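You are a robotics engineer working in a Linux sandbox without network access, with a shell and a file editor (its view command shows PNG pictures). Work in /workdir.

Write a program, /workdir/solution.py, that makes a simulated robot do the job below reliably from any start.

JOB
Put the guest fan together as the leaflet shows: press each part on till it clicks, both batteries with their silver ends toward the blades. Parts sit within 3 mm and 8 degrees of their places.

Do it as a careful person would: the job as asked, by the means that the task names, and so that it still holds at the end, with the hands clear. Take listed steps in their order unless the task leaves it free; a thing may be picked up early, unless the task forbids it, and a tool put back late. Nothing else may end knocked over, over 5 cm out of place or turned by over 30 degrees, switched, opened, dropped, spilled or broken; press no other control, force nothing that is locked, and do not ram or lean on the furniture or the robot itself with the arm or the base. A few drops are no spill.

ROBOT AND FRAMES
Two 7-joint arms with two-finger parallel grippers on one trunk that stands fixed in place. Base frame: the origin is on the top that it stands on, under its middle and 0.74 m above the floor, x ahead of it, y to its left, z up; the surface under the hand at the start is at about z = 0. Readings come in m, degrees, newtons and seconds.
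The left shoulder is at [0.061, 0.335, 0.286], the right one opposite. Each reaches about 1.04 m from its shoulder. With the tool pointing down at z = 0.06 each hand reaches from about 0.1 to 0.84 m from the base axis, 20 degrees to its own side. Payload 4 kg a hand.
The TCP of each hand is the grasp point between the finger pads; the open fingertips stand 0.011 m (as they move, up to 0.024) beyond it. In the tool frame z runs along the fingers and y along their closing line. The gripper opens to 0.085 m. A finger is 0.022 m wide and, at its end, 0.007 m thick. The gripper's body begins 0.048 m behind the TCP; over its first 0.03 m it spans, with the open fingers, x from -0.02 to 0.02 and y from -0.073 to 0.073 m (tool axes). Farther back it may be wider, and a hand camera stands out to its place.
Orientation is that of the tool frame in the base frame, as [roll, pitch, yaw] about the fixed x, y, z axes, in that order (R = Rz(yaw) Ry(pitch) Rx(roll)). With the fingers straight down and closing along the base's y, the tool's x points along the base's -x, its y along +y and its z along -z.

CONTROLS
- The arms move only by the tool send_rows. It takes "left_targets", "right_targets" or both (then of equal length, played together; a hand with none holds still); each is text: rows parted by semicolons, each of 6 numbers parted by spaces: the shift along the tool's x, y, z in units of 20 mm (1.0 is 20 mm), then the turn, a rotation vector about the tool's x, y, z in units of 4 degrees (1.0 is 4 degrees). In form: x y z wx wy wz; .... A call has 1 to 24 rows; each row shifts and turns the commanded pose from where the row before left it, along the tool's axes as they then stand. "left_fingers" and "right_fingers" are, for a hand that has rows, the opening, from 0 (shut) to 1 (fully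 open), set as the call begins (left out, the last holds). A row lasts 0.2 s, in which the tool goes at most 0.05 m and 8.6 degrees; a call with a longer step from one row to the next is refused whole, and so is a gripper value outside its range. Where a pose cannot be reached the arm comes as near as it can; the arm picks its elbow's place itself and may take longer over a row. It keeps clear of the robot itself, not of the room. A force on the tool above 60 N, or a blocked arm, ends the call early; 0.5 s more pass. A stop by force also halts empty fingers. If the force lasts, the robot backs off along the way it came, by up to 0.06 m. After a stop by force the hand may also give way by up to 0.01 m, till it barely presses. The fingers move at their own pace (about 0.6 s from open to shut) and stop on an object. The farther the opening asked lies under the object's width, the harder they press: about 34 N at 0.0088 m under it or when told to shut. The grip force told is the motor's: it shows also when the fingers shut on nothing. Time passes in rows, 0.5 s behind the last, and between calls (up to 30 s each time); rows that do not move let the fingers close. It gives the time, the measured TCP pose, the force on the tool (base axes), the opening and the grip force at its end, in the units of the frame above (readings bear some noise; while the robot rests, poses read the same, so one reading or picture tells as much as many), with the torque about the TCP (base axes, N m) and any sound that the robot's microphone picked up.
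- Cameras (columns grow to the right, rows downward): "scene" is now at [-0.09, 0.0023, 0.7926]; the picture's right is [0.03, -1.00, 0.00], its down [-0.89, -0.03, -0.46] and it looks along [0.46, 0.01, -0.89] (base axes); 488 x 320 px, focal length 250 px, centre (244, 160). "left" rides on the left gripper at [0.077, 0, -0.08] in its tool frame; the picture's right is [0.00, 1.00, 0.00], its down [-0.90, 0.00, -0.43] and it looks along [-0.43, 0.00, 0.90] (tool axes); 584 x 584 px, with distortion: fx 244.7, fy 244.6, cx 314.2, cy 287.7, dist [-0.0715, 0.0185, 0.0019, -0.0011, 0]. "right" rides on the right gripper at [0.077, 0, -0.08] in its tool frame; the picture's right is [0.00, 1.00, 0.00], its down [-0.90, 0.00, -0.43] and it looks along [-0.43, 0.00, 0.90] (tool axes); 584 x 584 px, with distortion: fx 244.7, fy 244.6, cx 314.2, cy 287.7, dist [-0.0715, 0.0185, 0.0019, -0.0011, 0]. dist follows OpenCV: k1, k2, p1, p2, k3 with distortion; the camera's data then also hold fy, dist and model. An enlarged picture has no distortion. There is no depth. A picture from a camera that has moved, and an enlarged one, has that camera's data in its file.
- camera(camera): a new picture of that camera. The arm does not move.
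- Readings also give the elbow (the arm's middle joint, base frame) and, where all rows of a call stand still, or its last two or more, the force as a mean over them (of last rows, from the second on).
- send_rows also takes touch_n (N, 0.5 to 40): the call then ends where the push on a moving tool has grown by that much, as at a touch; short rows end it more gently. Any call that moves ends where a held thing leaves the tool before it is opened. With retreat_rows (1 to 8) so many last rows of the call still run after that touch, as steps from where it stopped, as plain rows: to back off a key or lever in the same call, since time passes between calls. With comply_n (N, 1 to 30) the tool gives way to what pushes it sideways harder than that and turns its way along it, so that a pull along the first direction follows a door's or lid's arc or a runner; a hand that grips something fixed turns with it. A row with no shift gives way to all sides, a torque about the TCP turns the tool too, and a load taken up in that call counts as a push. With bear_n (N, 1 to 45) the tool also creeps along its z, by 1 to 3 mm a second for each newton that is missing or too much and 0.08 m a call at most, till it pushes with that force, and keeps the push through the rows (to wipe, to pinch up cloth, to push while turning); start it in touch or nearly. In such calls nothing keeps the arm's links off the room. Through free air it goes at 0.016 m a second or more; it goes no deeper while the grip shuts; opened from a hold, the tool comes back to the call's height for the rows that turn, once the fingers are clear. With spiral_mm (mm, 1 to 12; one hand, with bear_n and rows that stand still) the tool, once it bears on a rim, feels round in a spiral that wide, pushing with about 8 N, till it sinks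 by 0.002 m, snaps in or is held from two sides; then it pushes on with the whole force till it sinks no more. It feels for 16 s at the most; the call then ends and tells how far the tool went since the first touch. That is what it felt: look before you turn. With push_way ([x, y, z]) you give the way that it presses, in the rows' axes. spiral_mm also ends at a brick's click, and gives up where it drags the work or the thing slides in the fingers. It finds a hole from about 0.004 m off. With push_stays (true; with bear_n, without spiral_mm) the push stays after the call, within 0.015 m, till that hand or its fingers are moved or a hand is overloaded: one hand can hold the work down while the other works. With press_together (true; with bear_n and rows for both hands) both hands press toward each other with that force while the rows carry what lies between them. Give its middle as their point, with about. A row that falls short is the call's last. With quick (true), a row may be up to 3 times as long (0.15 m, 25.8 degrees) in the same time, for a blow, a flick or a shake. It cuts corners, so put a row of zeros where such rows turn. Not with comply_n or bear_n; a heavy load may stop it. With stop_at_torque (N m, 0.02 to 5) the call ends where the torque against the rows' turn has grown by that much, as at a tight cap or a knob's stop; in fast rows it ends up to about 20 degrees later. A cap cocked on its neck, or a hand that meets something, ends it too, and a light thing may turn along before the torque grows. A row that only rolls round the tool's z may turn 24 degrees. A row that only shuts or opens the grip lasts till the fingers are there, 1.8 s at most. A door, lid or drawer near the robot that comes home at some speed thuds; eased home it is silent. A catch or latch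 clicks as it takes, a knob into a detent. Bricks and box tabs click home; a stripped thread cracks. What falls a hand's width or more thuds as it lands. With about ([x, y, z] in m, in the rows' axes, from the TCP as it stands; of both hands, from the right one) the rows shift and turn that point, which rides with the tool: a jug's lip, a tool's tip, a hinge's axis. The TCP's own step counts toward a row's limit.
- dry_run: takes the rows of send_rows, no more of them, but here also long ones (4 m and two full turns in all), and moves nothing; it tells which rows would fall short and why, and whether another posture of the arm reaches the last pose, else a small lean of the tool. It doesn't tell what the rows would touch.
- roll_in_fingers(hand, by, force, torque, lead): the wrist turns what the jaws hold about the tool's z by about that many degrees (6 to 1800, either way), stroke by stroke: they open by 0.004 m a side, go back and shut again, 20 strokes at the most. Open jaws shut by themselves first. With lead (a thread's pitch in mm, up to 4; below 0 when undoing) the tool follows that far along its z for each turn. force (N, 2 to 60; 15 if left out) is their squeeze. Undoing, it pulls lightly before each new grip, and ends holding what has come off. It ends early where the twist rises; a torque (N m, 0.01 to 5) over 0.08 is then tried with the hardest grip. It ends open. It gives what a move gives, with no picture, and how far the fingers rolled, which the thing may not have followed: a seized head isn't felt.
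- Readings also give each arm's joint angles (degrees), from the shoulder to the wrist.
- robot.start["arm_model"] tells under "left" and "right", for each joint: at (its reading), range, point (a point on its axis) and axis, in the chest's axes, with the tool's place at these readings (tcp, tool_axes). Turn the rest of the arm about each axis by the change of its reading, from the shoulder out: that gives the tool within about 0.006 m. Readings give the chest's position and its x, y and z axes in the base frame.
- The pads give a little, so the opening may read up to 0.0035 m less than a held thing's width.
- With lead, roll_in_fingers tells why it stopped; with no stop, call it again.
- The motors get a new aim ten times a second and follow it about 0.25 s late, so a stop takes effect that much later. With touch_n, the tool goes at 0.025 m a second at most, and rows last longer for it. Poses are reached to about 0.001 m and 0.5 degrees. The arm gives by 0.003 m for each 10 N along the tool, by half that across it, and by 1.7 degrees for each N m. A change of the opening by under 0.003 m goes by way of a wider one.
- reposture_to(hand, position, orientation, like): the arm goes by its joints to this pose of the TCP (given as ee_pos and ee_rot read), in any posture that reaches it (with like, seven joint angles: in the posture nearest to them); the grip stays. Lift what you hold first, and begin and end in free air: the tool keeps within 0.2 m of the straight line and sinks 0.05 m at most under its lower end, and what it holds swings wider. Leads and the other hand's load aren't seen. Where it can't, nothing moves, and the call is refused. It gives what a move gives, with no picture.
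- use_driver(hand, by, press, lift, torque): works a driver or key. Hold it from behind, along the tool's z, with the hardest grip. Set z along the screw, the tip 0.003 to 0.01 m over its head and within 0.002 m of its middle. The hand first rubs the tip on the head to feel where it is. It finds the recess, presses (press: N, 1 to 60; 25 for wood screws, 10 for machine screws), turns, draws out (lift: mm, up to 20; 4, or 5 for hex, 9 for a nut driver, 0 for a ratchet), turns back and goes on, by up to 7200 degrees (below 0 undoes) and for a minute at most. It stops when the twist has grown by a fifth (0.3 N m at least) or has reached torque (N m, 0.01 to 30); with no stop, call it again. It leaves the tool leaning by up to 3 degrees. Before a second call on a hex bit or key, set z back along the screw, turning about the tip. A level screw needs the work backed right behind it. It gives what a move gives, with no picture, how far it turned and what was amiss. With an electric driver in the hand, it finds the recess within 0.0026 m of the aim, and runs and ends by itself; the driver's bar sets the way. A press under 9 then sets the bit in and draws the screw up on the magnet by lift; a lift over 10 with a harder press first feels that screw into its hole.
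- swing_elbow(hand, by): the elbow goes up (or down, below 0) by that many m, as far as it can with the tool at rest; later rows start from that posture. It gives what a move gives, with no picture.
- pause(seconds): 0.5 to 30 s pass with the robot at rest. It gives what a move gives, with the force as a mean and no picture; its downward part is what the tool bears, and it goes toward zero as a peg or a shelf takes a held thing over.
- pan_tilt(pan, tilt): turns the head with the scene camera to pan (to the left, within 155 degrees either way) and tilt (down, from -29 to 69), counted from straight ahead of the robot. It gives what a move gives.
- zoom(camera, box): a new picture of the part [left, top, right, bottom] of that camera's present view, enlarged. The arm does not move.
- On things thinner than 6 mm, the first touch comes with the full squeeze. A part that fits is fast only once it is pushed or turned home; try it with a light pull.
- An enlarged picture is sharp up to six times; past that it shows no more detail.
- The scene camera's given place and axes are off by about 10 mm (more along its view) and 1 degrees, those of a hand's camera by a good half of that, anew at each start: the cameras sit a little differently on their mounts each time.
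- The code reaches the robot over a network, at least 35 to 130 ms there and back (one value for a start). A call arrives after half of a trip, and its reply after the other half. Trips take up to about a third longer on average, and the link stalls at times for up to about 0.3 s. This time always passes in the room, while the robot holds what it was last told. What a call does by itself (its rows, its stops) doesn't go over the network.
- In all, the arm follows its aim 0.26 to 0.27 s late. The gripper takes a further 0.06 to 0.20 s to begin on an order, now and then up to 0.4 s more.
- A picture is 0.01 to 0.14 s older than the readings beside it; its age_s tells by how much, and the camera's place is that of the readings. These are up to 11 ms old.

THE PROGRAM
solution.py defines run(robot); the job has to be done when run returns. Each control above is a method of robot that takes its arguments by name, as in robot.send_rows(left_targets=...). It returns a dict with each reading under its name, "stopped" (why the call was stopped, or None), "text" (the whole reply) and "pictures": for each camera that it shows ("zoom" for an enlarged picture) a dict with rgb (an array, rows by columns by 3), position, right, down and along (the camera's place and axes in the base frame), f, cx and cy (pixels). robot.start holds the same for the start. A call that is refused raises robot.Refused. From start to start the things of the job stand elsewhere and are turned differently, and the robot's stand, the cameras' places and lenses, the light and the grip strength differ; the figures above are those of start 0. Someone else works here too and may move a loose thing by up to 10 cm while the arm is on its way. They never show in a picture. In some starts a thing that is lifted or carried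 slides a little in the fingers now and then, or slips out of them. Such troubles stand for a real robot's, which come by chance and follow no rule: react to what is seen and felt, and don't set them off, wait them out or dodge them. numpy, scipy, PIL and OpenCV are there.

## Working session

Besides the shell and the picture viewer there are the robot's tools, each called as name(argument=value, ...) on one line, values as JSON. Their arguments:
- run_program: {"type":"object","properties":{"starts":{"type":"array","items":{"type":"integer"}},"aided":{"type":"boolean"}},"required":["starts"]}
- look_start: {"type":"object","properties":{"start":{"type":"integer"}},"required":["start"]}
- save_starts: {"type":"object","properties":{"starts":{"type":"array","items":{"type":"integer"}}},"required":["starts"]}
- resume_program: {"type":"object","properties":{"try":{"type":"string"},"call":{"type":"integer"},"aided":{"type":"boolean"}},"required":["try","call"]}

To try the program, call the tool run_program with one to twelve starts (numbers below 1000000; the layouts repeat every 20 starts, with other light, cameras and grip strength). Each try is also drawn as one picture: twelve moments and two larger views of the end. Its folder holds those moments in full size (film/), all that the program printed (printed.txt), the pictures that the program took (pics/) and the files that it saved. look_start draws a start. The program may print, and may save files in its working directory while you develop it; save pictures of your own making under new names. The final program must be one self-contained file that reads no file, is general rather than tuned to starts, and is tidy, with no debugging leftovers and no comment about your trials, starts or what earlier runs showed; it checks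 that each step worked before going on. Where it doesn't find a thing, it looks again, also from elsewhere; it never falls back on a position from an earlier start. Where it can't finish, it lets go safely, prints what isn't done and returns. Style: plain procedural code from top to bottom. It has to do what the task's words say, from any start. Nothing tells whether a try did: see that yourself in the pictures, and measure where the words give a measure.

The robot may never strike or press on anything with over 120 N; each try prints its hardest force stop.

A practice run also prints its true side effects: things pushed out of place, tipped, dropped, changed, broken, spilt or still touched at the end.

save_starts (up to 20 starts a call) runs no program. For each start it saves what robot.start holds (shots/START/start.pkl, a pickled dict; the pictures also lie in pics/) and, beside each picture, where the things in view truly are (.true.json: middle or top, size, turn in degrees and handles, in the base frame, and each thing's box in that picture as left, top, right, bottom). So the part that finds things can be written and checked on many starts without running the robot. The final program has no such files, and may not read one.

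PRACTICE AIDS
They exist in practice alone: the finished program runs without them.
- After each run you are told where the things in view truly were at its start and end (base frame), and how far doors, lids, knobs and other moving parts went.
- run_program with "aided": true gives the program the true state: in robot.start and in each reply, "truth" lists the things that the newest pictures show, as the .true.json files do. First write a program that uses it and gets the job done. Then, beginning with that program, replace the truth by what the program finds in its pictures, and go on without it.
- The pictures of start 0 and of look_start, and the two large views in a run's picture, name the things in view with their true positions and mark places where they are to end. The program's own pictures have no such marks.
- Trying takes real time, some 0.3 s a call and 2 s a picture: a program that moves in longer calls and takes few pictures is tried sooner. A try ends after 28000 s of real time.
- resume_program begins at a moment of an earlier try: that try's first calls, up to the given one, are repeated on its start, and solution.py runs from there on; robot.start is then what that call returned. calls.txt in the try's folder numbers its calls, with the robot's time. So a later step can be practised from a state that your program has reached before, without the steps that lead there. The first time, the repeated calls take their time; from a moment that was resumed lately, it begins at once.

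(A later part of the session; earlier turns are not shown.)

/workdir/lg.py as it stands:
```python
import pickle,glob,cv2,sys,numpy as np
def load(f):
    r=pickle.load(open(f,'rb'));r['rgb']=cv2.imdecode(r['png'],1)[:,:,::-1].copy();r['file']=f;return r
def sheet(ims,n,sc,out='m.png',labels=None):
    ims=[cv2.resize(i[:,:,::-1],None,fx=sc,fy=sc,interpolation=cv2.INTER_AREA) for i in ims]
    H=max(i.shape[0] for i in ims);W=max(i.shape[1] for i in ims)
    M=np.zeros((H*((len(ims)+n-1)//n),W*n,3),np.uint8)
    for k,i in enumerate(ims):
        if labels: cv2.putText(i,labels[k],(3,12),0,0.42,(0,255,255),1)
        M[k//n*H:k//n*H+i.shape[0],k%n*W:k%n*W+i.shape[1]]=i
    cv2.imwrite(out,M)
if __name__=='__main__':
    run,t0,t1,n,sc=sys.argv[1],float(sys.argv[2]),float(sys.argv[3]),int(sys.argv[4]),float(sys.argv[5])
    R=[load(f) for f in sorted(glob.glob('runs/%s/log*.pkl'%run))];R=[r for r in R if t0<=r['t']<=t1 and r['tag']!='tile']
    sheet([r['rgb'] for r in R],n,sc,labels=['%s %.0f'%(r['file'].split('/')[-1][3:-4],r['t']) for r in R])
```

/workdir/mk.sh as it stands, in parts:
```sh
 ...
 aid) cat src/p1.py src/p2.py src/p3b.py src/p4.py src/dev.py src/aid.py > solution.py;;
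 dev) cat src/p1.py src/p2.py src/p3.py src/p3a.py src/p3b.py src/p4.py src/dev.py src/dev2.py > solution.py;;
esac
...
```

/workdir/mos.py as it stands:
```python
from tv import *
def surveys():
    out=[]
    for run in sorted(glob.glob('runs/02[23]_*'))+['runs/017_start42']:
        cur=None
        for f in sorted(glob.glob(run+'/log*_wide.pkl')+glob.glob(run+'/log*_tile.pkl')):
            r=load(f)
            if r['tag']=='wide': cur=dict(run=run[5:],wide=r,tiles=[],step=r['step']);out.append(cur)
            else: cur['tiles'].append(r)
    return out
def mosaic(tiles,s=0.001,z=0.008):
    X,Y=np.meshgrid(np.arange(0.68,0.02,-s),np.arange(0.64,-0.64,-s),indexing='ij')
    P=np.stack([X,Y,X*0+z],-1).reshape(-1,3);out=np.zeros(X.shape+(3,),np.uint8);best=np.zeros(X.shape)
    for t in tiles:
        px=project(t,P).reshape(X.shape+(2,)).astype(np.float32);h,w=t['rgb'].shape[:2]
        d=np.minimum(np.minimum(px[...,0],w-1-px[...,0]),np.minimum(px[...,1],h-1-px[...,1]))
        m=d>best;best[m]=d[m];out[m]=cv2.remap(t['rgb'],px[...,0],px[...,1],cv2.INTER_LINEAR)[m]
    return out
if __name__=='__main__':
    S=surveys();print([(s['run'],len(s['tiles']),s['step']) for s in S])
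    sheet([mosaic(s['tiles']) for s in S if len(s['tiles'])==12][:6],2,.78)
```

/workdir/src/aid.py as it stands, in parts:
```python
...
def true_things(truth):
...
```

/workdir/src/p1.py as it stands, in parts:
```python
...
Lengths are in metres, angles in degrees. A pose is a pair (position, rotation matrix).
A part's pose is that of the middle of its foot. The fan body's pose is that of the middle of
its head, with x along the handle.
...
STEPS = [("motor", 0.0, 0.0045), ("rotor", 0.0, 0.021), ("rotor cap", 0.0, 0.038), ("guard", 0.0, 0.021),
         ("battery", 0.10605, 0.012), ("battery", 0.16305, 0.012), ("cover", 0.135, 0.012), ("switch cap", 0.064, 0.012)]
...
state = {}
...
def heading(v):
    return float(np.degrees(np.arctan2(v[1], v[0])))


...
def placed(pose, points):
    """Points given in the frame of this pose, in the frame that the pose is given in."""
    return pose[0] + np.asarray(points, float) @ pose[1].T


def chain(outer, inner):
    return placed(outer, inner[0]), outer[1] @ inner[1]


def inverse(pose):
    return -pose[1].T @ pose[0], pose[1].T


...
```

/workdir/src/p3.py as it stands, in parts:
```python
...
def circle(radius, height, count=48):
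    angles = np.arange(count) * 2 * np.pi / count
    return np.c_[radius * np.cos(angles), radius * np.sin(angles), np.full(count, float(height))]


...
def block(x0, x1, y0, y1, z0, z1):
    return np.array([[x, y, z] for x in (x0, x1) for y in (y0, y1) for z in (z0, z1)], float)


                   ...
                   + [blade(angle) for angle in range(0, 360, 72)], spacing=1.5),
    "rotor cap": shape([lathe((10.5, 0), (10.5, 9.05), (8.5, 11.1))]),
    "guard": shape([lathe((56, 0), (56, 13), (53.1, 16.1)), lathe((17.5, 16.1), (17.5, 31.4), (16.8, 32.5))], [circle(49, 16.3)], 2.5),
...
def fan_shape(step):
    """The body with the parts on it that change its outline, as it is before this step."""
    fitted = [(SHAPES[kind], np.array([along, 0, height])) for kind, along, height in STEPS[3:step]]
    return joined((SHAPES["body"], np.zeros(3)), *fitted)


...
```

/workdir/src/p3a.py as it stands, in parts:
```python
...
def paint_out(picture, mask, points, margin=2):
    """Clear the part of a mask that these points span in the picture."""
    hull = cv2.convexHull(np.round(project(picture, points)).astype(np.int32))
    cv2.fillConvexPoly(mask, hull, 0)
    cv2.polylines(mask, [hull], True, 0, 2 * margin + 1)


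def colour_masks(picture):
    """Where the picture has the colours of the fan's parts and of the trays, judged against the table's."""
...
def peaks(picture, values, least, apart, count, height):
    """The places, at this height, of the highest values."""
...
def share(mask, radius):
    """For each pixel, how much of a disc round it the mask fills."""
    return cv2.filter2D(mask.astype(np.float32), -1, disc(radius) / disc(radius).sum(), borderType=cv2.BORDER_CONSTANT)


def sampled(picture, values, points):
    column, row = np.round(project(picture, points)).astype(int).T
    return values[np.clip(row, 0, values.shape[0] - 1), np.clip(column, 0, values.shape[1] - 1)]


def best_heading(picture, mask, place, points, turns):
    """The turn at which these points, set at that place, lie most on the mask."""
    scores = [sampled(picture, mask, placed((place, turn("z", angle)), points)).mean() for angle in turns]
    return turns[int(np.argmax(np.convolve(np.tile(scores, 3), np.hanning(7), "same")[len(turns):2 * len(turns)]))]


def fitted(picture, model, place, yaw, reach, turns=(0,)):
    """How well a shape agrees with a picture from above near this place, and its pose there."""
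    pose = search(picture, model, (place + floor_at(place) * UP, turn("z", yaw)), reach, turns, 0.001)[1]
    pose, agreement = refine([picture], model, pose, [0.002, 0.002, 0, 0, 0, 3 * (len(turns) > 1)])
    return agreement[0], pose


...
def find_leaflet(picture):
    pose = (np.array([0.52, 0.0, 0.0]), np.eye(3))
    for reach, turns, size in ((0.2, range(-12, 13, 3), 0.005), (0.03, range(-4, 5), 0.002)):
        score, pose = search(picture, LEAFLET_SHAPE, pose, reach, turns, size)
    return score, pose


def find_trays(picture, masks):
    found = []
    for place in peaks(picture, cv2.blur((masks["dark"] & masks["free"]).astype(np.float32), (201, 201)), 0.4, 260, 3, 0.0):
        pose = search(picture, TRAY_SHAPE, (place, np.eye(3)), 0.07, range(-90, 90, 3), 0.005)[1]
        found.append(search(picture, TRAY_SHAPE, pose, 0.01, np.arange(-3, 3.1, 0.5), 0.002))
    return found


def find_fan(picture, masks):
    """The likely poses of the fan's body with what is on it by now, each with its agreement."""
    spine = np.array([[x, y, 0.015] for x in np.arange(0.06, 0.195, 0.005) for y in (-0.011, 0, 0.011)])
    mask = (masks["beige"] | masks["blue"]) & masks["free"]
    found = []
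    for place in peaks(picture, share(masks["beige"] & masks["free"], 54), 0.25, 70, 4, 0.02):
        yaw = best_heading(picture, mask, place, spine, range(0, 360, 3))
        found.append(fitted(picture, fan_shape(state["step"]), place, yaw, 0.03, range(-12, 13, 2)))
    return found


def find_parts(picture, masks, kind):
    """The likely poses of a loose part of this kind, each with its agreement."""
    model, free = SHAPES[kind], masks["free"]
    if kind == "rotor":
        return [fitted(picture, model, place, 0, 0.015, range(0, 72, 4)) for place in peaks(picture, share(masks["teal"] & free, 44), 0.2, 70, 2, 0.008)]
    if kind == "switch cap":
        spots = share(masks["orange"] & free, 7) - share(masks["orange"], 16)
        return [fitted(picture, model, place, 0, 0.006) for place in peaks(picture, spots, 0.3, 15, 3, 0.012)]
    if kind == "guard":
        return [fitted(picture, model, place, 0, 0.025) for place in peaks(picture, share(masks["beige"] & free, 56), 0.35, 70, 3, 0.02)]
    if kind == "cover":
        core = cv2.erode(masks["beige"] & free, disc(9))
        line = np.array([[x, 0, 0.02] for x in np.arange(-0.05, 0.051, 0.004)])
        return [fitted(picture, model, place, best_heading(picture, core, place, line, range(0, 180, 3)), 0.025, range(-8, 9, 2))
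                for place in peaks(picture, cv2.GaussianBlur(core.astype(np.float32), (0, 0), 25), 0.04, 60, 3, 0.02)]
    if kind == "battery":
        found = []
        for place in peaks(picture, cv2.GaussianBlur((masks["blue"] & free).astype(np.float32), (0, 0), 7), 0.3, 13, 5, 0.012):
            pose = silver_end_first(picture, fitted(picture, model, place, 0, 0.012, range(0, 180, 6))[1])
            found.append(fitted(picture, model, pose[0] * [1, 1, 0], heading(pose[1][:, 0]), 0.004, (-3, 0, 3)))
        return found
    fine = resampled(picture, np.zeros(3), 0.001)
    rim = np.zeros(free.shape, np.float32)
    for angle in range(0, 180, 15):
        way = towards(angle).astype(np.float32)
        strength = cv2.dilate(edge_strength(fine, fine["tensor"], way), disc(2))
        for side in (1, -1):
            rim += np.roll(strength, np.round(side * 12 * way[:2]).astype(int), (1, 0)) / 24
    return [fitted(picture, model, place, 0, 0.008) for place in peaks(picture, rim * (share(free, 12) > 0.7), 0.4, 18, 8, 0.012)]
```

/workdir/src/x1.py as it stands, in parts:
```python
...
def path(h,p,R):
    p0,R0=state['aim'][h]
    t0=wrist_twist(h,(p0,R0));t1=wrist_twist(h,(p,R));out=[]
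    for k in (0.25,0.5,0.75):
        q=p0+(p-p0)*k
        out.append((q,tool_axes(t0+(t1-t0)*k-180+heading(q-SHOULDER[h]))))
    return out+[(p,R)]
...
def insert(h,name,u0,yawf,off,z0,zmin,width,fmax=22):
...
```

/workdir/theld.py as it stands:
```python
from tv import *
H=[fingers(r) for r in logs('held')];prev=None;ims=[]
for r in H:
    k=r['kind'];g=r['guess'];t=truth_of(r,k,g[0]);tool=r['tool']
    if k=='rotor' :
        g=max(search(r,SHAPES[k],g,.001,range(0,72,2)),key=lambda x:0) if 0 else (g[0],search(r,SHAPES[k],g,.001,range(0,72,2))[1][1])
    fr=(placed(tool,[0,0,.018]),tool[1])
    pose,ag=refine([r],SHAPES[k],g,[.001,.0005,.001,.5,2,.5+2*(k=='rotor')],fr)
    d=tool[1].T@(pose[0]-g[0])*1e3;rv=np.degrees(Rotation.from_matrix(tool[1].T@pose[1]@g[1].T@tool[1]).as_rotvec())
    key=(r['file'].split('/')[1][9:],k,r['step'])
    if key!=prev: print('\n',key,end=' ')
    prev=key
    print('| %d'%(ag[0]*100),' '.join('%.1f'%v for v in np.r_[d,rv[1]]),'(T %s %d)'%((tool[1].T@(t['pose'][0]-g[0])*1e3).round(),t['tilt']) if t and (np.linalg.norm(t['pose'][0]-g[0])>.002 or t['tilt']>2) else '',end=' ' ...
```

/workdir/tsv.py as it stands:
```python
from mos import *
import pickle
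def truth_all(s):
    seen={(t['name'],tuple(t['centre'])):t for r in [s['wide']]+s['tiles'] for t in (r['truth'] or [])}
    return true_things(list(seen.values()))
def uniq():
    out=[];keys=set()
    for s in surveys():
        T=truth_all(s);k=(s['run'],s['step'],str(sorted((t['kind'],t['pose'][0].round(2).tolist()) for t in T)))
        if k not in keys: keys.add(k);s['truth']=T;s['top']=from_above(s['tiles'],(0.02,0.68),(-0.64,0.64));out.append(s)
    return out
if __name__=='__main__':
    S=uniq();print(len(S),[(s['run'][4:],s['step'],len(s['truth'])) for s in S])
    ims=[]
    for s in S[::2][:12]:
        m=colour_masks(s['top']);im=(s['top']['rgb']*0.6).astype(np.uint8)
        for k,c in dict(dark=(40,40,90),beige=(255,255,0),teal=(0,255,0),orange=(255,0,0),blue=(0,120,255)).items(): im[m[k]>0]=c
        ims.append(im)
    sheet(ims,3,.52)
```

View /workdir/start0/pics/000_scene.png

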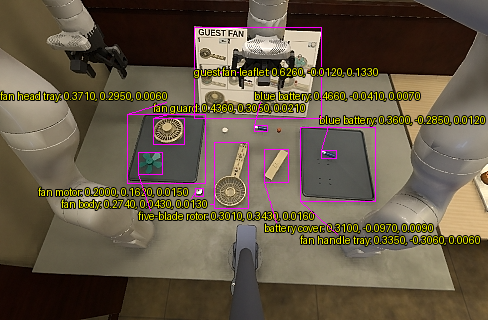

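```bash
cd /workdir && python - <<'E'
s=open('src/p3a.py').read()
old=s[s.index("def find_fan("):s.index("def find_parts(")]
new='''def find_fan(picture, masks):
    """The likely poses of the fan's body with what is on it by now, each with its agreement."""
    spine = np.array([[x, y, 0.015] for x in np.arange(0.06, 0.195, 0.005) for y in (-0.011, 0, 0.011)])
    mask = (masks["beige"] | masks["blue"] | masks["teal"]) & masks["free"]
    found = []
    for place in peaks(picture, share(mask, 54), 0.25, 70, 5, 0.02):
        yaw = best_heading(picture, mask, place, spine, range(0, 360, 3))
        found.append(fitted(picture, fan_shape(state["step"]), place, yaw, 0.03, range(-12, 13, 2)))
    return found


'''
s=s.replace(old,new)
open('src/p3a.py','w').write(s)
E
cat > tsv3.py <<'E'
from tsv import *
import pickle
if os.path.exists('/tmp/S.pkl'): S=pickle.load(open('/tmp/S.pkl','rb'))
else:
    S=uniq()
    for s in S:
        s['fx']=true_things(min(FIXED,key=lambda f:np.linalg.norm(np.subtract(f[0],[t['centre'] for r in [s0 for s0 in S if s0['run']==s['run']][0]['tiles'] for t in r['truth'] if t['name']=='fan body'][0])))[1])
    for s in S: del s['tiles'],s['wide']
    pickle.dump(S,open('/tmp/S.pkl','wb'))
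if __name__=='__main__':
  for s in S:
    t0=time.time()
    p=s['top'];m=colour_masks(p);state.update(things=[],step=s['step']);T=s['truth'];fx=s['fx']
    b=[t for t in T if t['kind']=='body'][0]['pose']
    sc,lf=find_leaflet(p);paint_out(p,m['free'],placed(lf,LEAFLET_CORNERS),8)
    tr=find_trays(p,m);state['things']=[dict(kind='tray',pose=q) for a,q in tr if a>.6]
    F=sorted(find_fan(p,m),key=lambda f:-f[0]);fb=F[0][1];C=chain(b,inverse(fb))
    def err(q,kind,TT): return min([np.linalg.norm((chain(C,q)[0]-t['pose'][0])[:2]) for t in TT if t['kind']==kind]+[1])*1e3
    def show(L,kind,TT=T): return ' '.join('%d%s'%(a*100,'*%d'%err(q,kind,TT) if err(q,kind,TT)<25 else '') for a,q in sorted(L,key=lambda f:-f[0])[:4 if kind=='battery' else 2])
    out='%s/%d L%d T %s F %s'%(s['run'][9:],s['step'],sc*100,' '.join('%d'%(a*100) for a,q in tr),show(F,'body'))
    left={k for k,_,_ in STEPS[s['step']:]}
    bare=m['free'].copy()
    paint_out(p,bare,placed(fb,np.r_[circle(.052,0),circle(.056,.035)]));paint_out(p,bare,placed(fb,block(.05,.197,-.015,.015,0,.02)))
    for kind in ('guard','cover','rotor','battery','switch cap','rotor cap','motor'):
        if kind not in left: continue
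        L=find_parts(p,dict(m,free=m['free'] if kind in('rotor','battery','switch cap') else bare),kind);out+=' | %s %s'%(kind[0]+kind[-1],show(L,kind))
        if kind not in('rotor cap',):
            for a,q in sorted(L,key=lambda f:-f[0])[:1+(kind=='battery')]: paint_out(p,bare,placed(q,SHAPES[kind]['points']))
    print(out)
E
python tsv3.py
```

```text
40/0 L93 T 84 85 48 F 77*0 37 | gd 87*2 | cr 71*0 44 | rr 84*3 | by 80*0 79*2 79*2 72*2 | sp 79*0 | rp 77*0 58 | mr 75*0 61
40/5 L93 T 87 85 48 F 77*0 34 | cr 71*0 44 | by 75*0 75*5 72*5 69*20 | sp 80*0
45/0 L85 T 83 75 F 59*0 33 | gd 59*15 14 | cr 53*8 30*21 | rr 82*9 | by 79*7 78*7 78*7 65*6 | sp 76*10 | rp 68*14 63 | mr 78*15 46
47/0 L93 T 82 77 F 75*0 38 | gd 82*2 | cr 77*2 45 | rr 86*4 | by 76*0 76*0 76*2 76*2 | sp 85*1 | rp 72*1 58 | mr 78*0 54
47/2 L93 T 81 77 F 76*0 37 | gd 82*1 | cr 77*2 44 | by 76*2 76*2 76*1 76*1 | sp 85*1 | rp 70*1 58
49/0 L93 T 82 79 F 78*0 39 | gd 85*1 | cr 59*0 44 | rr 84*2 | by 82*1 82*1 77*0 37 | sp 75*1 | rp 73*0 60 | mr 69*1 57
49/4 L94 T 83 82 F 79*0 34 | cr 59*5 43 | by 81*5 81*5 77*2 39 | sp 75*3
49/4 L94 T 82 82 F 74*0 33 | cr 59*3 44 | by 81*4 81*4 66*15 66*15 | sp 75*2
49/4 L94 T 82 83 F 74*0 32 | cr 60*4 43 | by 81*4 81*4 72*16 72*16 | sp 75*2
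51/0 L93 T 87 83 F 77*0 35 | gd 83*4 | cr 60*2 38 | rr 85*3 | by 84*0 84*0 83*3 78*1 | sp 89*2 | rp 75*2 63 | mr 74*2 74*2
51/2 L93 T 87 84 F 76*0 31 | gd 83*2 | cr 61*0 39 | by 84*1 83*1 82*0 79*2 | sp 88*0 | rp 62 59
52/0 L91 T 75 82 45 F 69*0 39 | gd 73*4 16 | cr 62*3 47 | rr 84*5 | by 81*3 81*2 81*2 59*1 | sp 74*4 | rp 70*2 60 | mr 75*3 40
52/6 L92 T 84 76 47 F 67*0 30 | cr 66*4 47 | sp 73*3
61/0 L92 T 89 87 F 65*0 40 | gd 55*6 | cr 56*5 31 | rr 83*5 | by 81*4 79*6 79*6 73*5 | sp 86*6 | rp 68*4 55 | mr 77*5 45
63/0 L92 T 86 87 55 F 77*0 39 | gd 85*1 | cr 63*1 35 | rr 87*1 | by 80*3 80*3 79*1 79*1 | sp 86*0 | rp 69*1 60 | mr 80*2 55
64/0 L90 T 90 86 47 F 63*0 45 | gd 63*5 | cr 55*5 35 | rr 81*8 | by 72*5 72*5 72*10 61*12 | sp 75*5 | rp 64*5 57 | mr 74*6 53
66/0 L93 T 85 85 48 F 78*0 37 | gd 86*1 29 | cr 64*2 32 | rr 87*1 | by 77*1 77*1 67*2 66*4 | sp 83*1 | rp 75*1 56 | mr 79*1 54
68/0 L93 T 84 84 F 74*0 36 | gd 81*3 15 | cr 59*1 32 | rr 85*3 | by 83*2 83*2 80*1 57*16 | sp 79*1 | rp 67*2 60 | mr 86*1 55*7
70/0 L88 T 80 80 F 72*0 39 | gd 66*6 | cr 68*7 41 | rr 83*6 | by 83*3 83*3 81*4 68*18 | sp 80*8 | rp 77*3 60 | mr 80*3 47*4
73/0 L91 T 84 79 F 76*0 39 | gd 76*2 16 | cr 60*3 31 | rr 85*2 | by 84*2 83*2 80*2 80*2 | sp 88*0 | rp 66*1 62 | mr 76*2 55
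74/0 L94 T 85 87 39 F 76*0 39 | gd 71*1 | cr 78*4 52 | rr 83*2 | by 81*1 81*1 75*0 75*0 | sp 81*1 | rp 70*1 63 | mr 82*4 81*4
75/0 L94 T 88 82 F 75*0 37 | gd 84*2 | cr 68*3 48*19 | rr 87*2 | by 78*2 78*2 77*3 57*16 | sp 91*3 | rp 72*1 58 | mr 75*3 50
76/0 L88 T 84 78 F 62*0 37 | gd 55*7 19 | cr 57*5 38 | rr 81*5 | by 81*4 81*4 79*3 79*3 | sp 83*8 | rp 76*2 60 | mr 78*4 44
77/0 L90 T 86 79 44 F 64*0 38 | gd 59*12 | cr 65*6 40 | rr 80*9 | by 82*6 82*6 78*3 78*3 | sp 81*4 | rp 70*5 59 | mr 78*4 55
78/0 L94 T 84 85 46 F 78*0 34 | gd 81*2 22 | cr 73*1 40 | rr 86*1 | by 81*1 81*1 71*1 71*1 | sp 84*2 | rp 72*1 64 | mr 83*1 82*1
42/0 L92 T 85 81 F 65*0 40 | gd 70*8 | cr 47*2 37*20 | rr 85*8 | by 77*2 75*3 75*3 47*8 | sp 77*1 | rp 73*7 57 | mr 77*3 50
42/7 L92 T 87 82 F 70*0 36 | sp 60*3Traceback (most recent call last):
  File "/workdir/tsv3.py", line 17, in <module>
    F=sorted(find_fan(p,m),key=lambda f:-f[0]);fb=F[0][1];C=chain(b,inverse(fb))
                                                  ~^^^
IndexError: list index out of range
```

```bash
cd /workdir && cat > /tmp/v.py <<'E'
import sys;sys.path.insert(0,'/workdir')
from tsv3 import *
sel=[s for s in S if s['run'].endswith('51')]+S[-1:]+[s for s in S if s['run'].endswith('45')]
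print([(s['run'],s['step']) for s in sel])
sheet([s['top']['rgb'] for s in sel],2,.7)
E
python /tmp/v.py
```

```text
[('022_start51', 0), ('022_start51', 2), ('017_start42', 7), ('022_start45', 0)]
```

View /workdir/m.png

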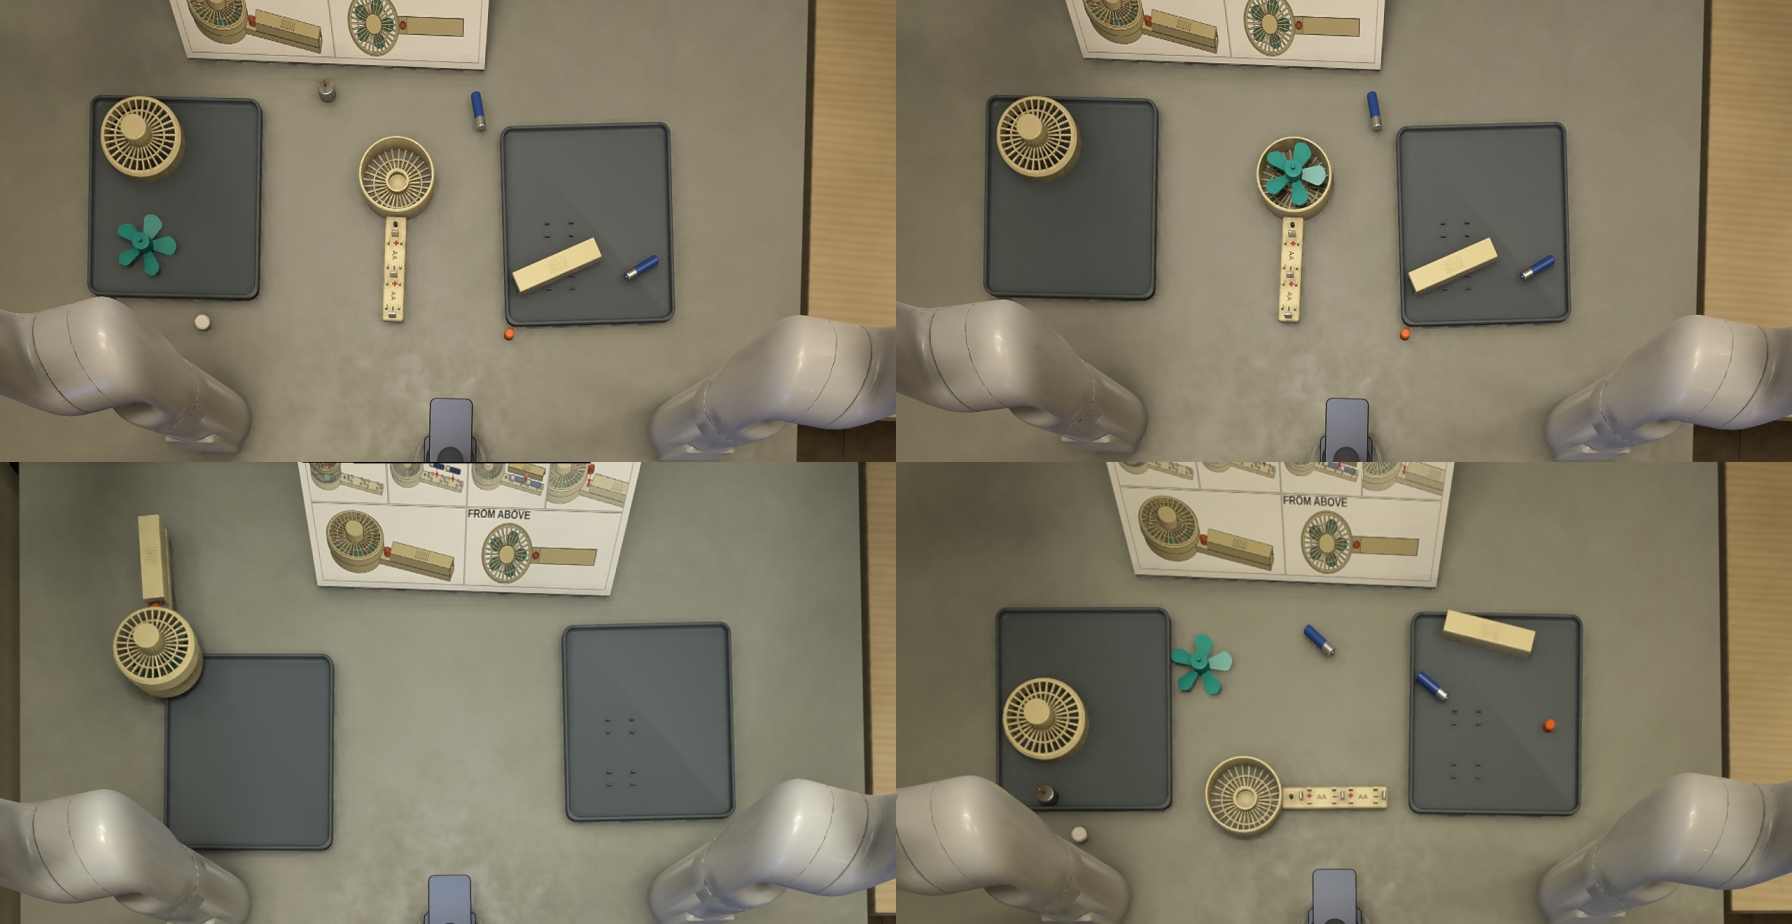

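```bash
cd /workdir && cat > /tmp/v.py <<'E'
import sys;sys.path.insert(0,'/workdir')
from tsv3 import *
for s in S:
    if s['step'] not in (0,7): continue
    p=s['top'];m=colour_masks(p);state.update(things=[],step=s['step']);T=s['truth']
    paint_out(p,m['free'],placed(find_leaflet(p)[1],LEAFLET_CORNERS),8)
    def col(P): return '%4.0f%4.0f%4.0f'%tuple(100*np.median(sampled(p,m[k],P)) for k in ('red','blueness','light'))
    o='%s/%d'%(s['run'][9:],s['step'])
    for t in T:
        k=t['kind']
        if k in('guard','cover','rotor cap','motor'):
            a,q=fitted(p,SHAPES[k],t['pose'][0]*[1,1,0],heading(t['pose'][1][:,0]),.03 if k in('guard','cover') else .022)
            P=placed(q,np.r_[circle(.003,0),circle(.006,0)]+[0,0,{'guard':.032,'cover':.017,'rotor cap':.011,'motor':.018}[k]])
            t['c']=k[0]+k[-1]+col(P)+(' sd%2.0f'%(100*sampled(p,m['light'],P).std()) if k[0] in 'rm' else '')
    print(o,' | '.join(sorted(t['c'] for t in T if 'c' in t)),'| wood',col(circle(.01,0)+[.4,-.62,0]))
E
python /tmp/v.py
```

```text
40/0 cr   5 -13  44 | gd   6 -17  35 | mr  -2  11  39 sd34 | rp  -1   4  54 sd 0 | wood   14 -22 -12
45/0 cr   5 -15  35 | gd   6 -18  23 | mr   4  -2 -54 sd21 | rp   1   2  22 sd 1 | wood   12 -21  -1
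47/0 cr   6 -17  36 | gd   6 -17  39 | mr  -5  15  77 sd21 | rp   0   4  53 sd 0 | wood    1  -1  -6
49/0 cr   5 -14  38 | gd   6 -20  17 | mr  -1   8   5 sd22 | rp   0   5  45 sd 1 | wood   11 -20   5
51/0 cr   3 -14  39 | gd   7 -19  17 | mr   6  -3 -33 sd11 | rp   2   2  29 sd 1 | wood   12 -20  -4
52/0 cr   5 -13  40 | gd   5 -18  34 | mr   1   7  -5 sd24 | rp  -0   5  51 sd 0 | wood    0  -1 -13
61/0 cr   5 -15  38 | gd   6 -18  31 | mr  -5  15  56 sd29 | rp  -1   6  54 sd 0 | wood    1  -0  -6
63/0 cr   5 -15  39 | gd   6 -19  35 | mr  -6  16  70 sd28 | rp  -0   5  55 sd 0 | wood    0  -0  -7
64/0 cr   5 -15  38 | gd   5 -18  33 | mr  -1   8   6 sd29 | rp  -1   6  57 sd 1 | wood    1  -0  -0
66/0 cr   6 -16  39 | gd   6 -18  34 | mr  -3  13  67 sd28 | rp   0   4  53 sd 0 | wood    1   0  -8
68/0 cr   6 -17  36 | gd   6 -18  36 | mr   5  -0 -32 sd11 | rp   0   5  58 sd 0 | wood    0  -1 -16
70/0 cr   6 -17  39 | gd   8 -23  17 | mr   8  -7 -54 sd 7 | rp   1   3  49 sd 0 | wood   14 -20  -0
73/0 cr   6 -17  39 | gd   6 -20  28 | mr  -3  15  51 sd34 | rp   0   4  47 sd 0 | wood   13 -19   9
74/0 cr   6 -17  38 | gd   6 -18  39 | mr   7 -10 -69 sd10 | rp   0   5  57 sd 0 | wood    1  -1  -9
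75/0 cr   5 -16  35 | gd   6 -18  35 | mr   2   5 -27 sd25 | rp   1   3  40 sd 0 | wood   13 -20   4
76/0 cr   6 -17  39 | gd   6 -19  32 | mr  -2  13  33 sd32 | rp   0   4  52 sd 0 | wood   13 -20   4
77/0 cr   4 -10  39 | gd   6 -20  24 | mr  -8  19  76 sd20 | rp   0   5  48 sd 0 | wood   12 -20   9
78/0 cr   6 -16  43 | gd   6 -22  22 | mr   9  -8 -71 sd10 | rp   0   4  47 sd 0 | wood   12 -20 -39
42/0 cr   5 -15  39 | gd   6 -17  35 | mr  -2  14  53 sd26 | rp   1   3  44 sd 0 | wood   13 -19  -9
42/7 cr   5 -13  42 | gd   3 -10  50 | mr   3 -11  -7 sd31 | rp   4 -13  -3 sd35 | wood   13 -19  -7
42/7 cr   2  -6 -63 | gd   1  -2 -26 | mr   1  -4 -38 sd 1 | rp  -0  -4 -28 sd 1 | wood   13 -19  -9
42/7 cr   7 -23   7 | gd   7 -22  16 | mr   6 -21 -20 sd34 | rp -13 -19 -80 sd43 | wood   14 -20 -10
42/7 cr   7 -23   6 | gd   7 -22  15 | mr   6 -21 -30 sd39 | rp   1 -20 -78 sd49 | wood   14 -19 -10
42/7 cr   7 -22   6 | gd   7 -22  16 | mr   7 -21 -29 sd38 | rp  -1 -20 -71 sd45 | wood   13 -19 -10
42/7 cr   7 -22   7 | gd   7 -22  17 | mr   6 -21 -31 sd41 | rp -14 -18 -78 sd46 | wood   13 -20 -10
```

```bash
cd /workdir && for r in runs/022_start40 runs/023_start61 runs/023_start78; do ls $r | grep -c tile; done; python - <<'E'
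from lg import load
import glob
for f in sorted(glob.glob('runs/023_start61/log*'))[:8]+sorted(glob.glob('runs/022_start40/log*'))[:8]:
    r=load(f);print(f,r['rgb'].shape,round(r['f']),r['t'])
E
cat src/x6.py; grep -n "hand\b" runs/022_start49/calls.txt | head -3; sed -n 1,40p runs/022_start49/calls.txt | cut -c1-150
```

```text
12
12
12
runs/023_start61/log000_wide.pkl (320, 488, 3) 189 19.8
runs/023_start61/log001_tile.pkl (320, 488, 3) 990 19.8
runs/023_start61/log002_tile.pkl (320, 488, 3) 1084 19.8
runs/023_start61/log003_tile.pkl (320, 488, 3) 1084 19.8
runs/023_start61/log004_tile.pkl (320, 488, 3) 990 19.8
runs/023_start61/log005_tile.pkl (320, 488, 3) 1123 19.8
runs/023_start61/log006_tile.pkl (320, 488, 3) 1245 19.8
runs/023_start61/log007_tile.pkl (320, 488, 3) 1245 19.8
runs/022_start40/log000_wide.pkl (320, 488, 3) 226 21.4
runs/022_start40/log001_tile.pkl (320, 488, 3) 764 21.4
runs/022_start40/log002_tile.pkl (320, 488, 3) 821 21.4
runs/022_start40/log003_tile.pkl (320, 488, 3) 764 21.4
runs/022_start40/log004_tile.pkl (320, 488, 3) 902 21.4
runs/022_start40/log005_tile.pkl (320, 488, 3) 965 21.4
runs/022_start40/log006_tile.pkl (320, 488, 3) 909 21.4
runs/022_start40/log007_cal.pkl (584, 584, 3) 1071 29.1

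def run(robot):
    state.update(robot=robot, reading=robot.start, heard=[], parked=dict.fromkeys(HANDS, False), leaflet=None, body=None, things=[], held=None, failed=[], step=0, mounts={})
    state["aim"] = {hand: measured(hand) for hand in HANDS}
    make_safe()
    call("pan_tilt", pan=0, tilt=62)
    view = call("camera", camera="scene")["pictures"]["scene"]; log("wide", view)
    xs=np.linspace(0.03,0.65,4);ys=np.linspace(-0.62,0.62,5)
    for i in range(3):
        for j in range(4):
            log("tile", enlarge("scene", view, np.array([[x, y, 0.012] for x in (xs[i] - .01, xs[i+1] + .01) for y in (ys[j] - .01, ys[j+1] + .01)])))
1 4.6 s send_rows
2 7.4 s send_rows
3 8.8 s reposture_to
4 13.2 s send_rows
5 15.6 s send_rows
6 18.8 s reposture_to
7 20.0 s pan_tilt
8 20.1 s camera
9 20.2 s zoom
10 20.3 s zoom
11 20.3 s zoom
12 20.4 s zoom
13 20.6 s zoom
14 20.6 s zoom
15 26.1 s send_rows
16 26.9 s send_rows
17 26.9 s zoom
18 28.7 s send_rows
19 28.8 s zoom
20 30.6 s send_rows
21 30.7 s zoom
22 33.4 s send_rows
23 33.4 s zoom
24 35.0 s send_rows
25 35.1 s zoom
26 37.8 s send_rows
27 37.8 s zoom
28 40.5 s send_rows
29 40.6 s zoom
30 42.2 s send_rows
31 42.3 s zoom
32 43.2 s send_rows
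33 45.8 s send_rows
34 48.2 s send_rows
35 50.5 s reposture_to
36 56.8 s send_rows
37 59.0 s send_rows
38 59.1 s zoom
39 61.5 s send_rows
40 61.6 s zoom
```

```bash
cd /workdir && python theld.py | cut -c1-220
```

```text
 ('42', 'motor', 0) | 55 0.8 -0.6 0.8 0.5  | 61 0.5 -0.7 0.7 0.3  | 66 0.4 -0.5 0.7 -0.1  
 ('42', 'rotor', 1) | 66 -0.1 0.2 -0.3 -0.4  | 61 -0.0 0.3 -0.3 0.2  | 62 -0.0 0.4 -0.3 0.3  
 ('42', 'rotor cap', 2) | 77 -0.3 -0.8 0.1 0.2  | 81 -0.3 0.2 -0.1 0.3  | 82 -0.6 0.2 -0.1 0.1  
 ('42', 'guard', 3) | 70 -0.5 -0.1 0.2 -0.2  | 73 -0.9 0.1 -2.3 -0.9  | 74 -0.6 -0.2 -1.7 -1.0  
 ('42', 'battery', 4) | 72 0.5 -0.4 0.4 0.2  | 74 0.2 0.7 0.0 -2.6 (T [1. 0. 1.] 4) | 48 0.0 0.6 -0.3 0.9 (T [-1.  0. -1.] 4) 
 ('42', 'battery', 5) | 72 -0.2 -0.4 0.8 1.0  | 73 -0.3 -0.4 0.5 0.8  | 64 -0.1 -0.5 0.4 1.0  
 ('42', 'cover', 6) | 68 -0.1 0.0 0.5 0.3  | 57 0.1 -0.4 0.1 0.5  | 67 0.4 -0.1 0.0 0.3  
 ('42', 'switch cap', 7) | 66 -0.5 -0.5 0.1 -0.6  | 44 0.3 -0.3 0.3 0.2  | 43 0.1 0.0 0.1 -0.1  
 ('40', 'motor', 0) | 62 0.6 0.4 0.2 0.4  | 57 0.5 0.0 0.8 0.1  | 64 0.2 0.1 0.8 -0.9  
 ('40', 'rotor', 1) | 67 0.6 0.5 0.2 0.4  | 66 0.6 0.3 0.2 -0.4  | 65 0.8 -0.1 0.1 -0.4  
 ('40', 'rotor cap', 2) | 81 0.0 0.2 0.4 0.1  | 80 0.1 -0.1 0.3 0.3  | 85 0.1 -0.3 0.1 0.1  
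 ('40', 'guard', 3) | 73 0.6 -0.9 0.3 -0.2  | 71 -0.2 -0.7 -0.2 -0.5  | 74 -0.3 -1.0 0.1 -0.5  
 ('40', 'battery', 4) | 69 -0.2 -1.0 0.6 -0.1  | 74 0.3 -0.4 1.0 0.3  | 76 0.3 -0.3 1.0 0.2  
 ('40', 'battery', 5) | 68 -0.1 -0.8 0.6 -0.6  | 76 -0.1 -0.1 0.7 -0.2  | 67 0.2 -0.2 0.5 -0.1  
 ('40', 'cover', 6) | 63 0.1 -0.2 0.5 0.6  | 73 0.1 0.1 -0.2 -0.8  | 70 -0.0 -0.4 -0.4 -0.8  
 ('40', 'switch cap', 7) | 42 0.4 -0.0 0.2 0.0  | 50 0.9 -0.4 0.7 0.8  | 52 0.5 0.2 0.3 -0.2  
 ('45', 'motor', 0) | 68 -0.4 -0.2 -0.3 -1.2  | 72 -0.4 0.4 -0.5 -1.2  | 71 -0.2 0.3 -0.4 -1.3  
 ('45', 'rotor', 1) | 68 -0.5 1.0 -0.4 -0.4  | 64 -0.8 0.7 -0.6 0.0  | 66 -0.8 0.2 -0.5 -0.2  
 ('45', 'rotor cap', 2) | 68 0.1 0.6 0.0 -0.1  | 83 -0.4 0.3 -0.2 0.1  | 82 -0.4 0.4 -0.1 0.2  
 ('45', 'guard', 3) | 74 -0.4 0.6 0.3 0.0  | 71 0.2 0.1 0.3 0.1  | 69 0.3 0.2 0.4 0.1  
 ('45', 'battery', 4) | 51 -0.4 0.6 -0.1 0.9  | 78 -0.1 -0.2 0.5 0.1  | 73 -0.6 0.2 -0.0 0.1  
 ('45', 'battery', 5) | 67 -0.7 0.3 -0.1 0.2  | 80 -0.1 0.1 0.7 0.0 (T [ 1. -0. -0.] 3) | 74 -0.2 0.0 0.5 -0.1  
 ('45', 'cover', 6) | 72 -0.0 0.0 0.7 0.9  | 76 -0.3 -0.4 -0.1 -0.5  | 68 0.1 -0.2 0.6 0.6  
 ('45', 'switch cap', 7) | 62 -0.4 0.6 -0.3 -0.3  | 54 0.6 0.2 0.4 0.0  | 62 0.2 0.2 0.0 -0.0  
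 ('47', 'motor', 0) | 51 -0.8 -0.3 0.1 -1.1  | 56 0.5 0.1 0.0 1.0  | 56 0.7 0.1 0.3 0.8  
 ('47', 'rotor', 1) | 59 -0.5 -0.4 -0.6 -0.4  | 61 -0.1 0.3 -0.4 -0.8  | 60 -0.0 0.0 -0.1 -0.8  
 ('47', 'rotor cap', 2) | 80 0.1 -0.6 0.2 0.3  | 74 0.0 0.0 -0.1 0.1  | 75 0.2 0.1 -0.1 -0.2  
 ('47', 'guard', 3) | 74 1.2 0.3 -0.2 -0.1  | 74 1.0 -0.2 0.9 -0.3  | 74 1.3 0.4 0.1 -0.1  
 ('47', 'battery', 4) | 79 0.4 0.5 0.2 0.3  | 75 0.6 0.3 0.3 0.0  | 86 0.2 0.8 0.1 0.1  
 ('47', 'battery', 5) | 78 0.3 -0.0 1.1 -0.0 (T [1. 0. 1.] 3) | 76 -0.6 -0.5 0.4 0.3 (T [1. 1. 0.] 3) | 75 -0.5 -0.8 0.4 0.4  
 ('47', 'cover', 6) | 57 -0.4 0.0 -0.0 -0.1 (T [-0.  0.  3.] 2) | 76 -0.6 0.1 0.9 -0.3 (T [-1. -1.  2.] 1) | 77 0.6 0.2 -1.1 0.0  
 ('47', 'switch cap', 7) | 63 -0.6 -0.0 -0.1 -0.4  | 64 -0.9 -0.2 -0.4 -0.8  | 71 -0.5 -0.0 -0.3 -0.5  
 ('49', 'motor', 0) | 51 0.5 0.3 0.7 -0.3  | 57 0.4 0.8 -0.2 0.3  | 60 0.2 0.6 0.2 -0.3  
 ('49', 'rotor', 1) | 64 -0.0 0.4 0.1 0.2  | 67 -0.2 -0.3 -0.4 0.2  | 67 0.0 -0.3 -0.0 0.2  
 ('49', 'rotor cap', 2) | 76 -0.1 0.4 0.2 -0.2  | 66 -0.3 0.6 -0.1 0.1  | 71 -0.1 0.6 -0.0 0.0  
 ('49', 'guard', 3) | 73 0.8 0.4 0.2 -0.0  | 16 -0.9 -0.0 0.0 -0.4 (T [ 0. -1. 10.] 2) | 39 -0.1 -0.4 -0.3 -0.9  
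 ('49', 'battery', 4) | 76 0.2 -0.0 -0.4 0.8 (T [ 0.  0. -2.] 0) | 77 -0.3 -0.3 0.4 0.7  | 66 0.1 -0.6 0.6 0.6  | 68 -0.1 -0.5 0.4 0.3  | 70 -0.2 -0.6 0.5 0.2  | 70 0.7 -0.1 0.3 -0.7  | 78 -0.2 -0.4 0.6 0.1  | 54 0.4 0.1
 ('51', 'motor', 0) | 63 0.1 -0.1 0.5 0.3  | 56 1.2 0.0 0.3 1.7  | 65 0.3 -0.1 0.4 0.2  
 ('51', 'rotor', 1) | 59 0.6 1.0 0.2 0.4  | 58 0.4 0.9 -0.3 0.4  | 54 0.3 1.0 -0.2 0.2  
 ('52', 'motor', 0) | 53 0.5 0.6 0.6 0.3  | 57 0.5 0.4 0.4 0.7  | 51 -0.3 0.6 0.1 -0.0  
 ('52', 'rotor', 1) | 62 0.6 0.6 0.1 0.3  | 58 0.0 0.6 -0.1 0.2  | 60 0.1 0.2 -0.5 0.1  
 ('52', 'rotor cap', 2) | 86 0.4 0.1 0.1 -0.0  | 82 -0.2 0.7 0.2 -0.0  | 77 -0.4 0.8 -0.0 0.0  
 ('52', 'guard', 3) | 67 0.1 0.4 0.2 0.0  | 39 0.1 1.0 -0.7 0.4  | 67 -0.5 0.4 0.2 -0.1  
 ('52', 'battery', 4) | 65 -0.4 0.8 0.3 0.9  | 58 -0.2 0.4 0.0 0.4  | 44 -0.3 0.6 -0.1 -0.9  
 ('52', 'battery', 5) | 68 -0.3 0.6 0.2 0.5  | 49 -0.6 -0.6 -0.2 0.2  | 84 -0.5 -0.9 0.1 0.5  
 ('52', 'cover', 6) | 70 0.3 -0.4 -0.1 -0.1 (T [-0. -1.  0.] 7) | 60 -0.4 -0.0 0.4 -0.6 (T [ 1. -0.  0.] 6) | 68 -0.9 0.1 -0.5 -1.5 (T [-0. -0. -0.] 6) | 68 -0.4 0.0 -0.1 -1.0 (T [ 0. -0.  0.] 5) 
 ('52', 'switch cap', 7) | 60 -0.1 -0.0 -0.1 -0.4  | 53 -0.7 0.1 -0.5 -0.4  | 38 -0.2 0.0 -0.2 -0.2  
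```

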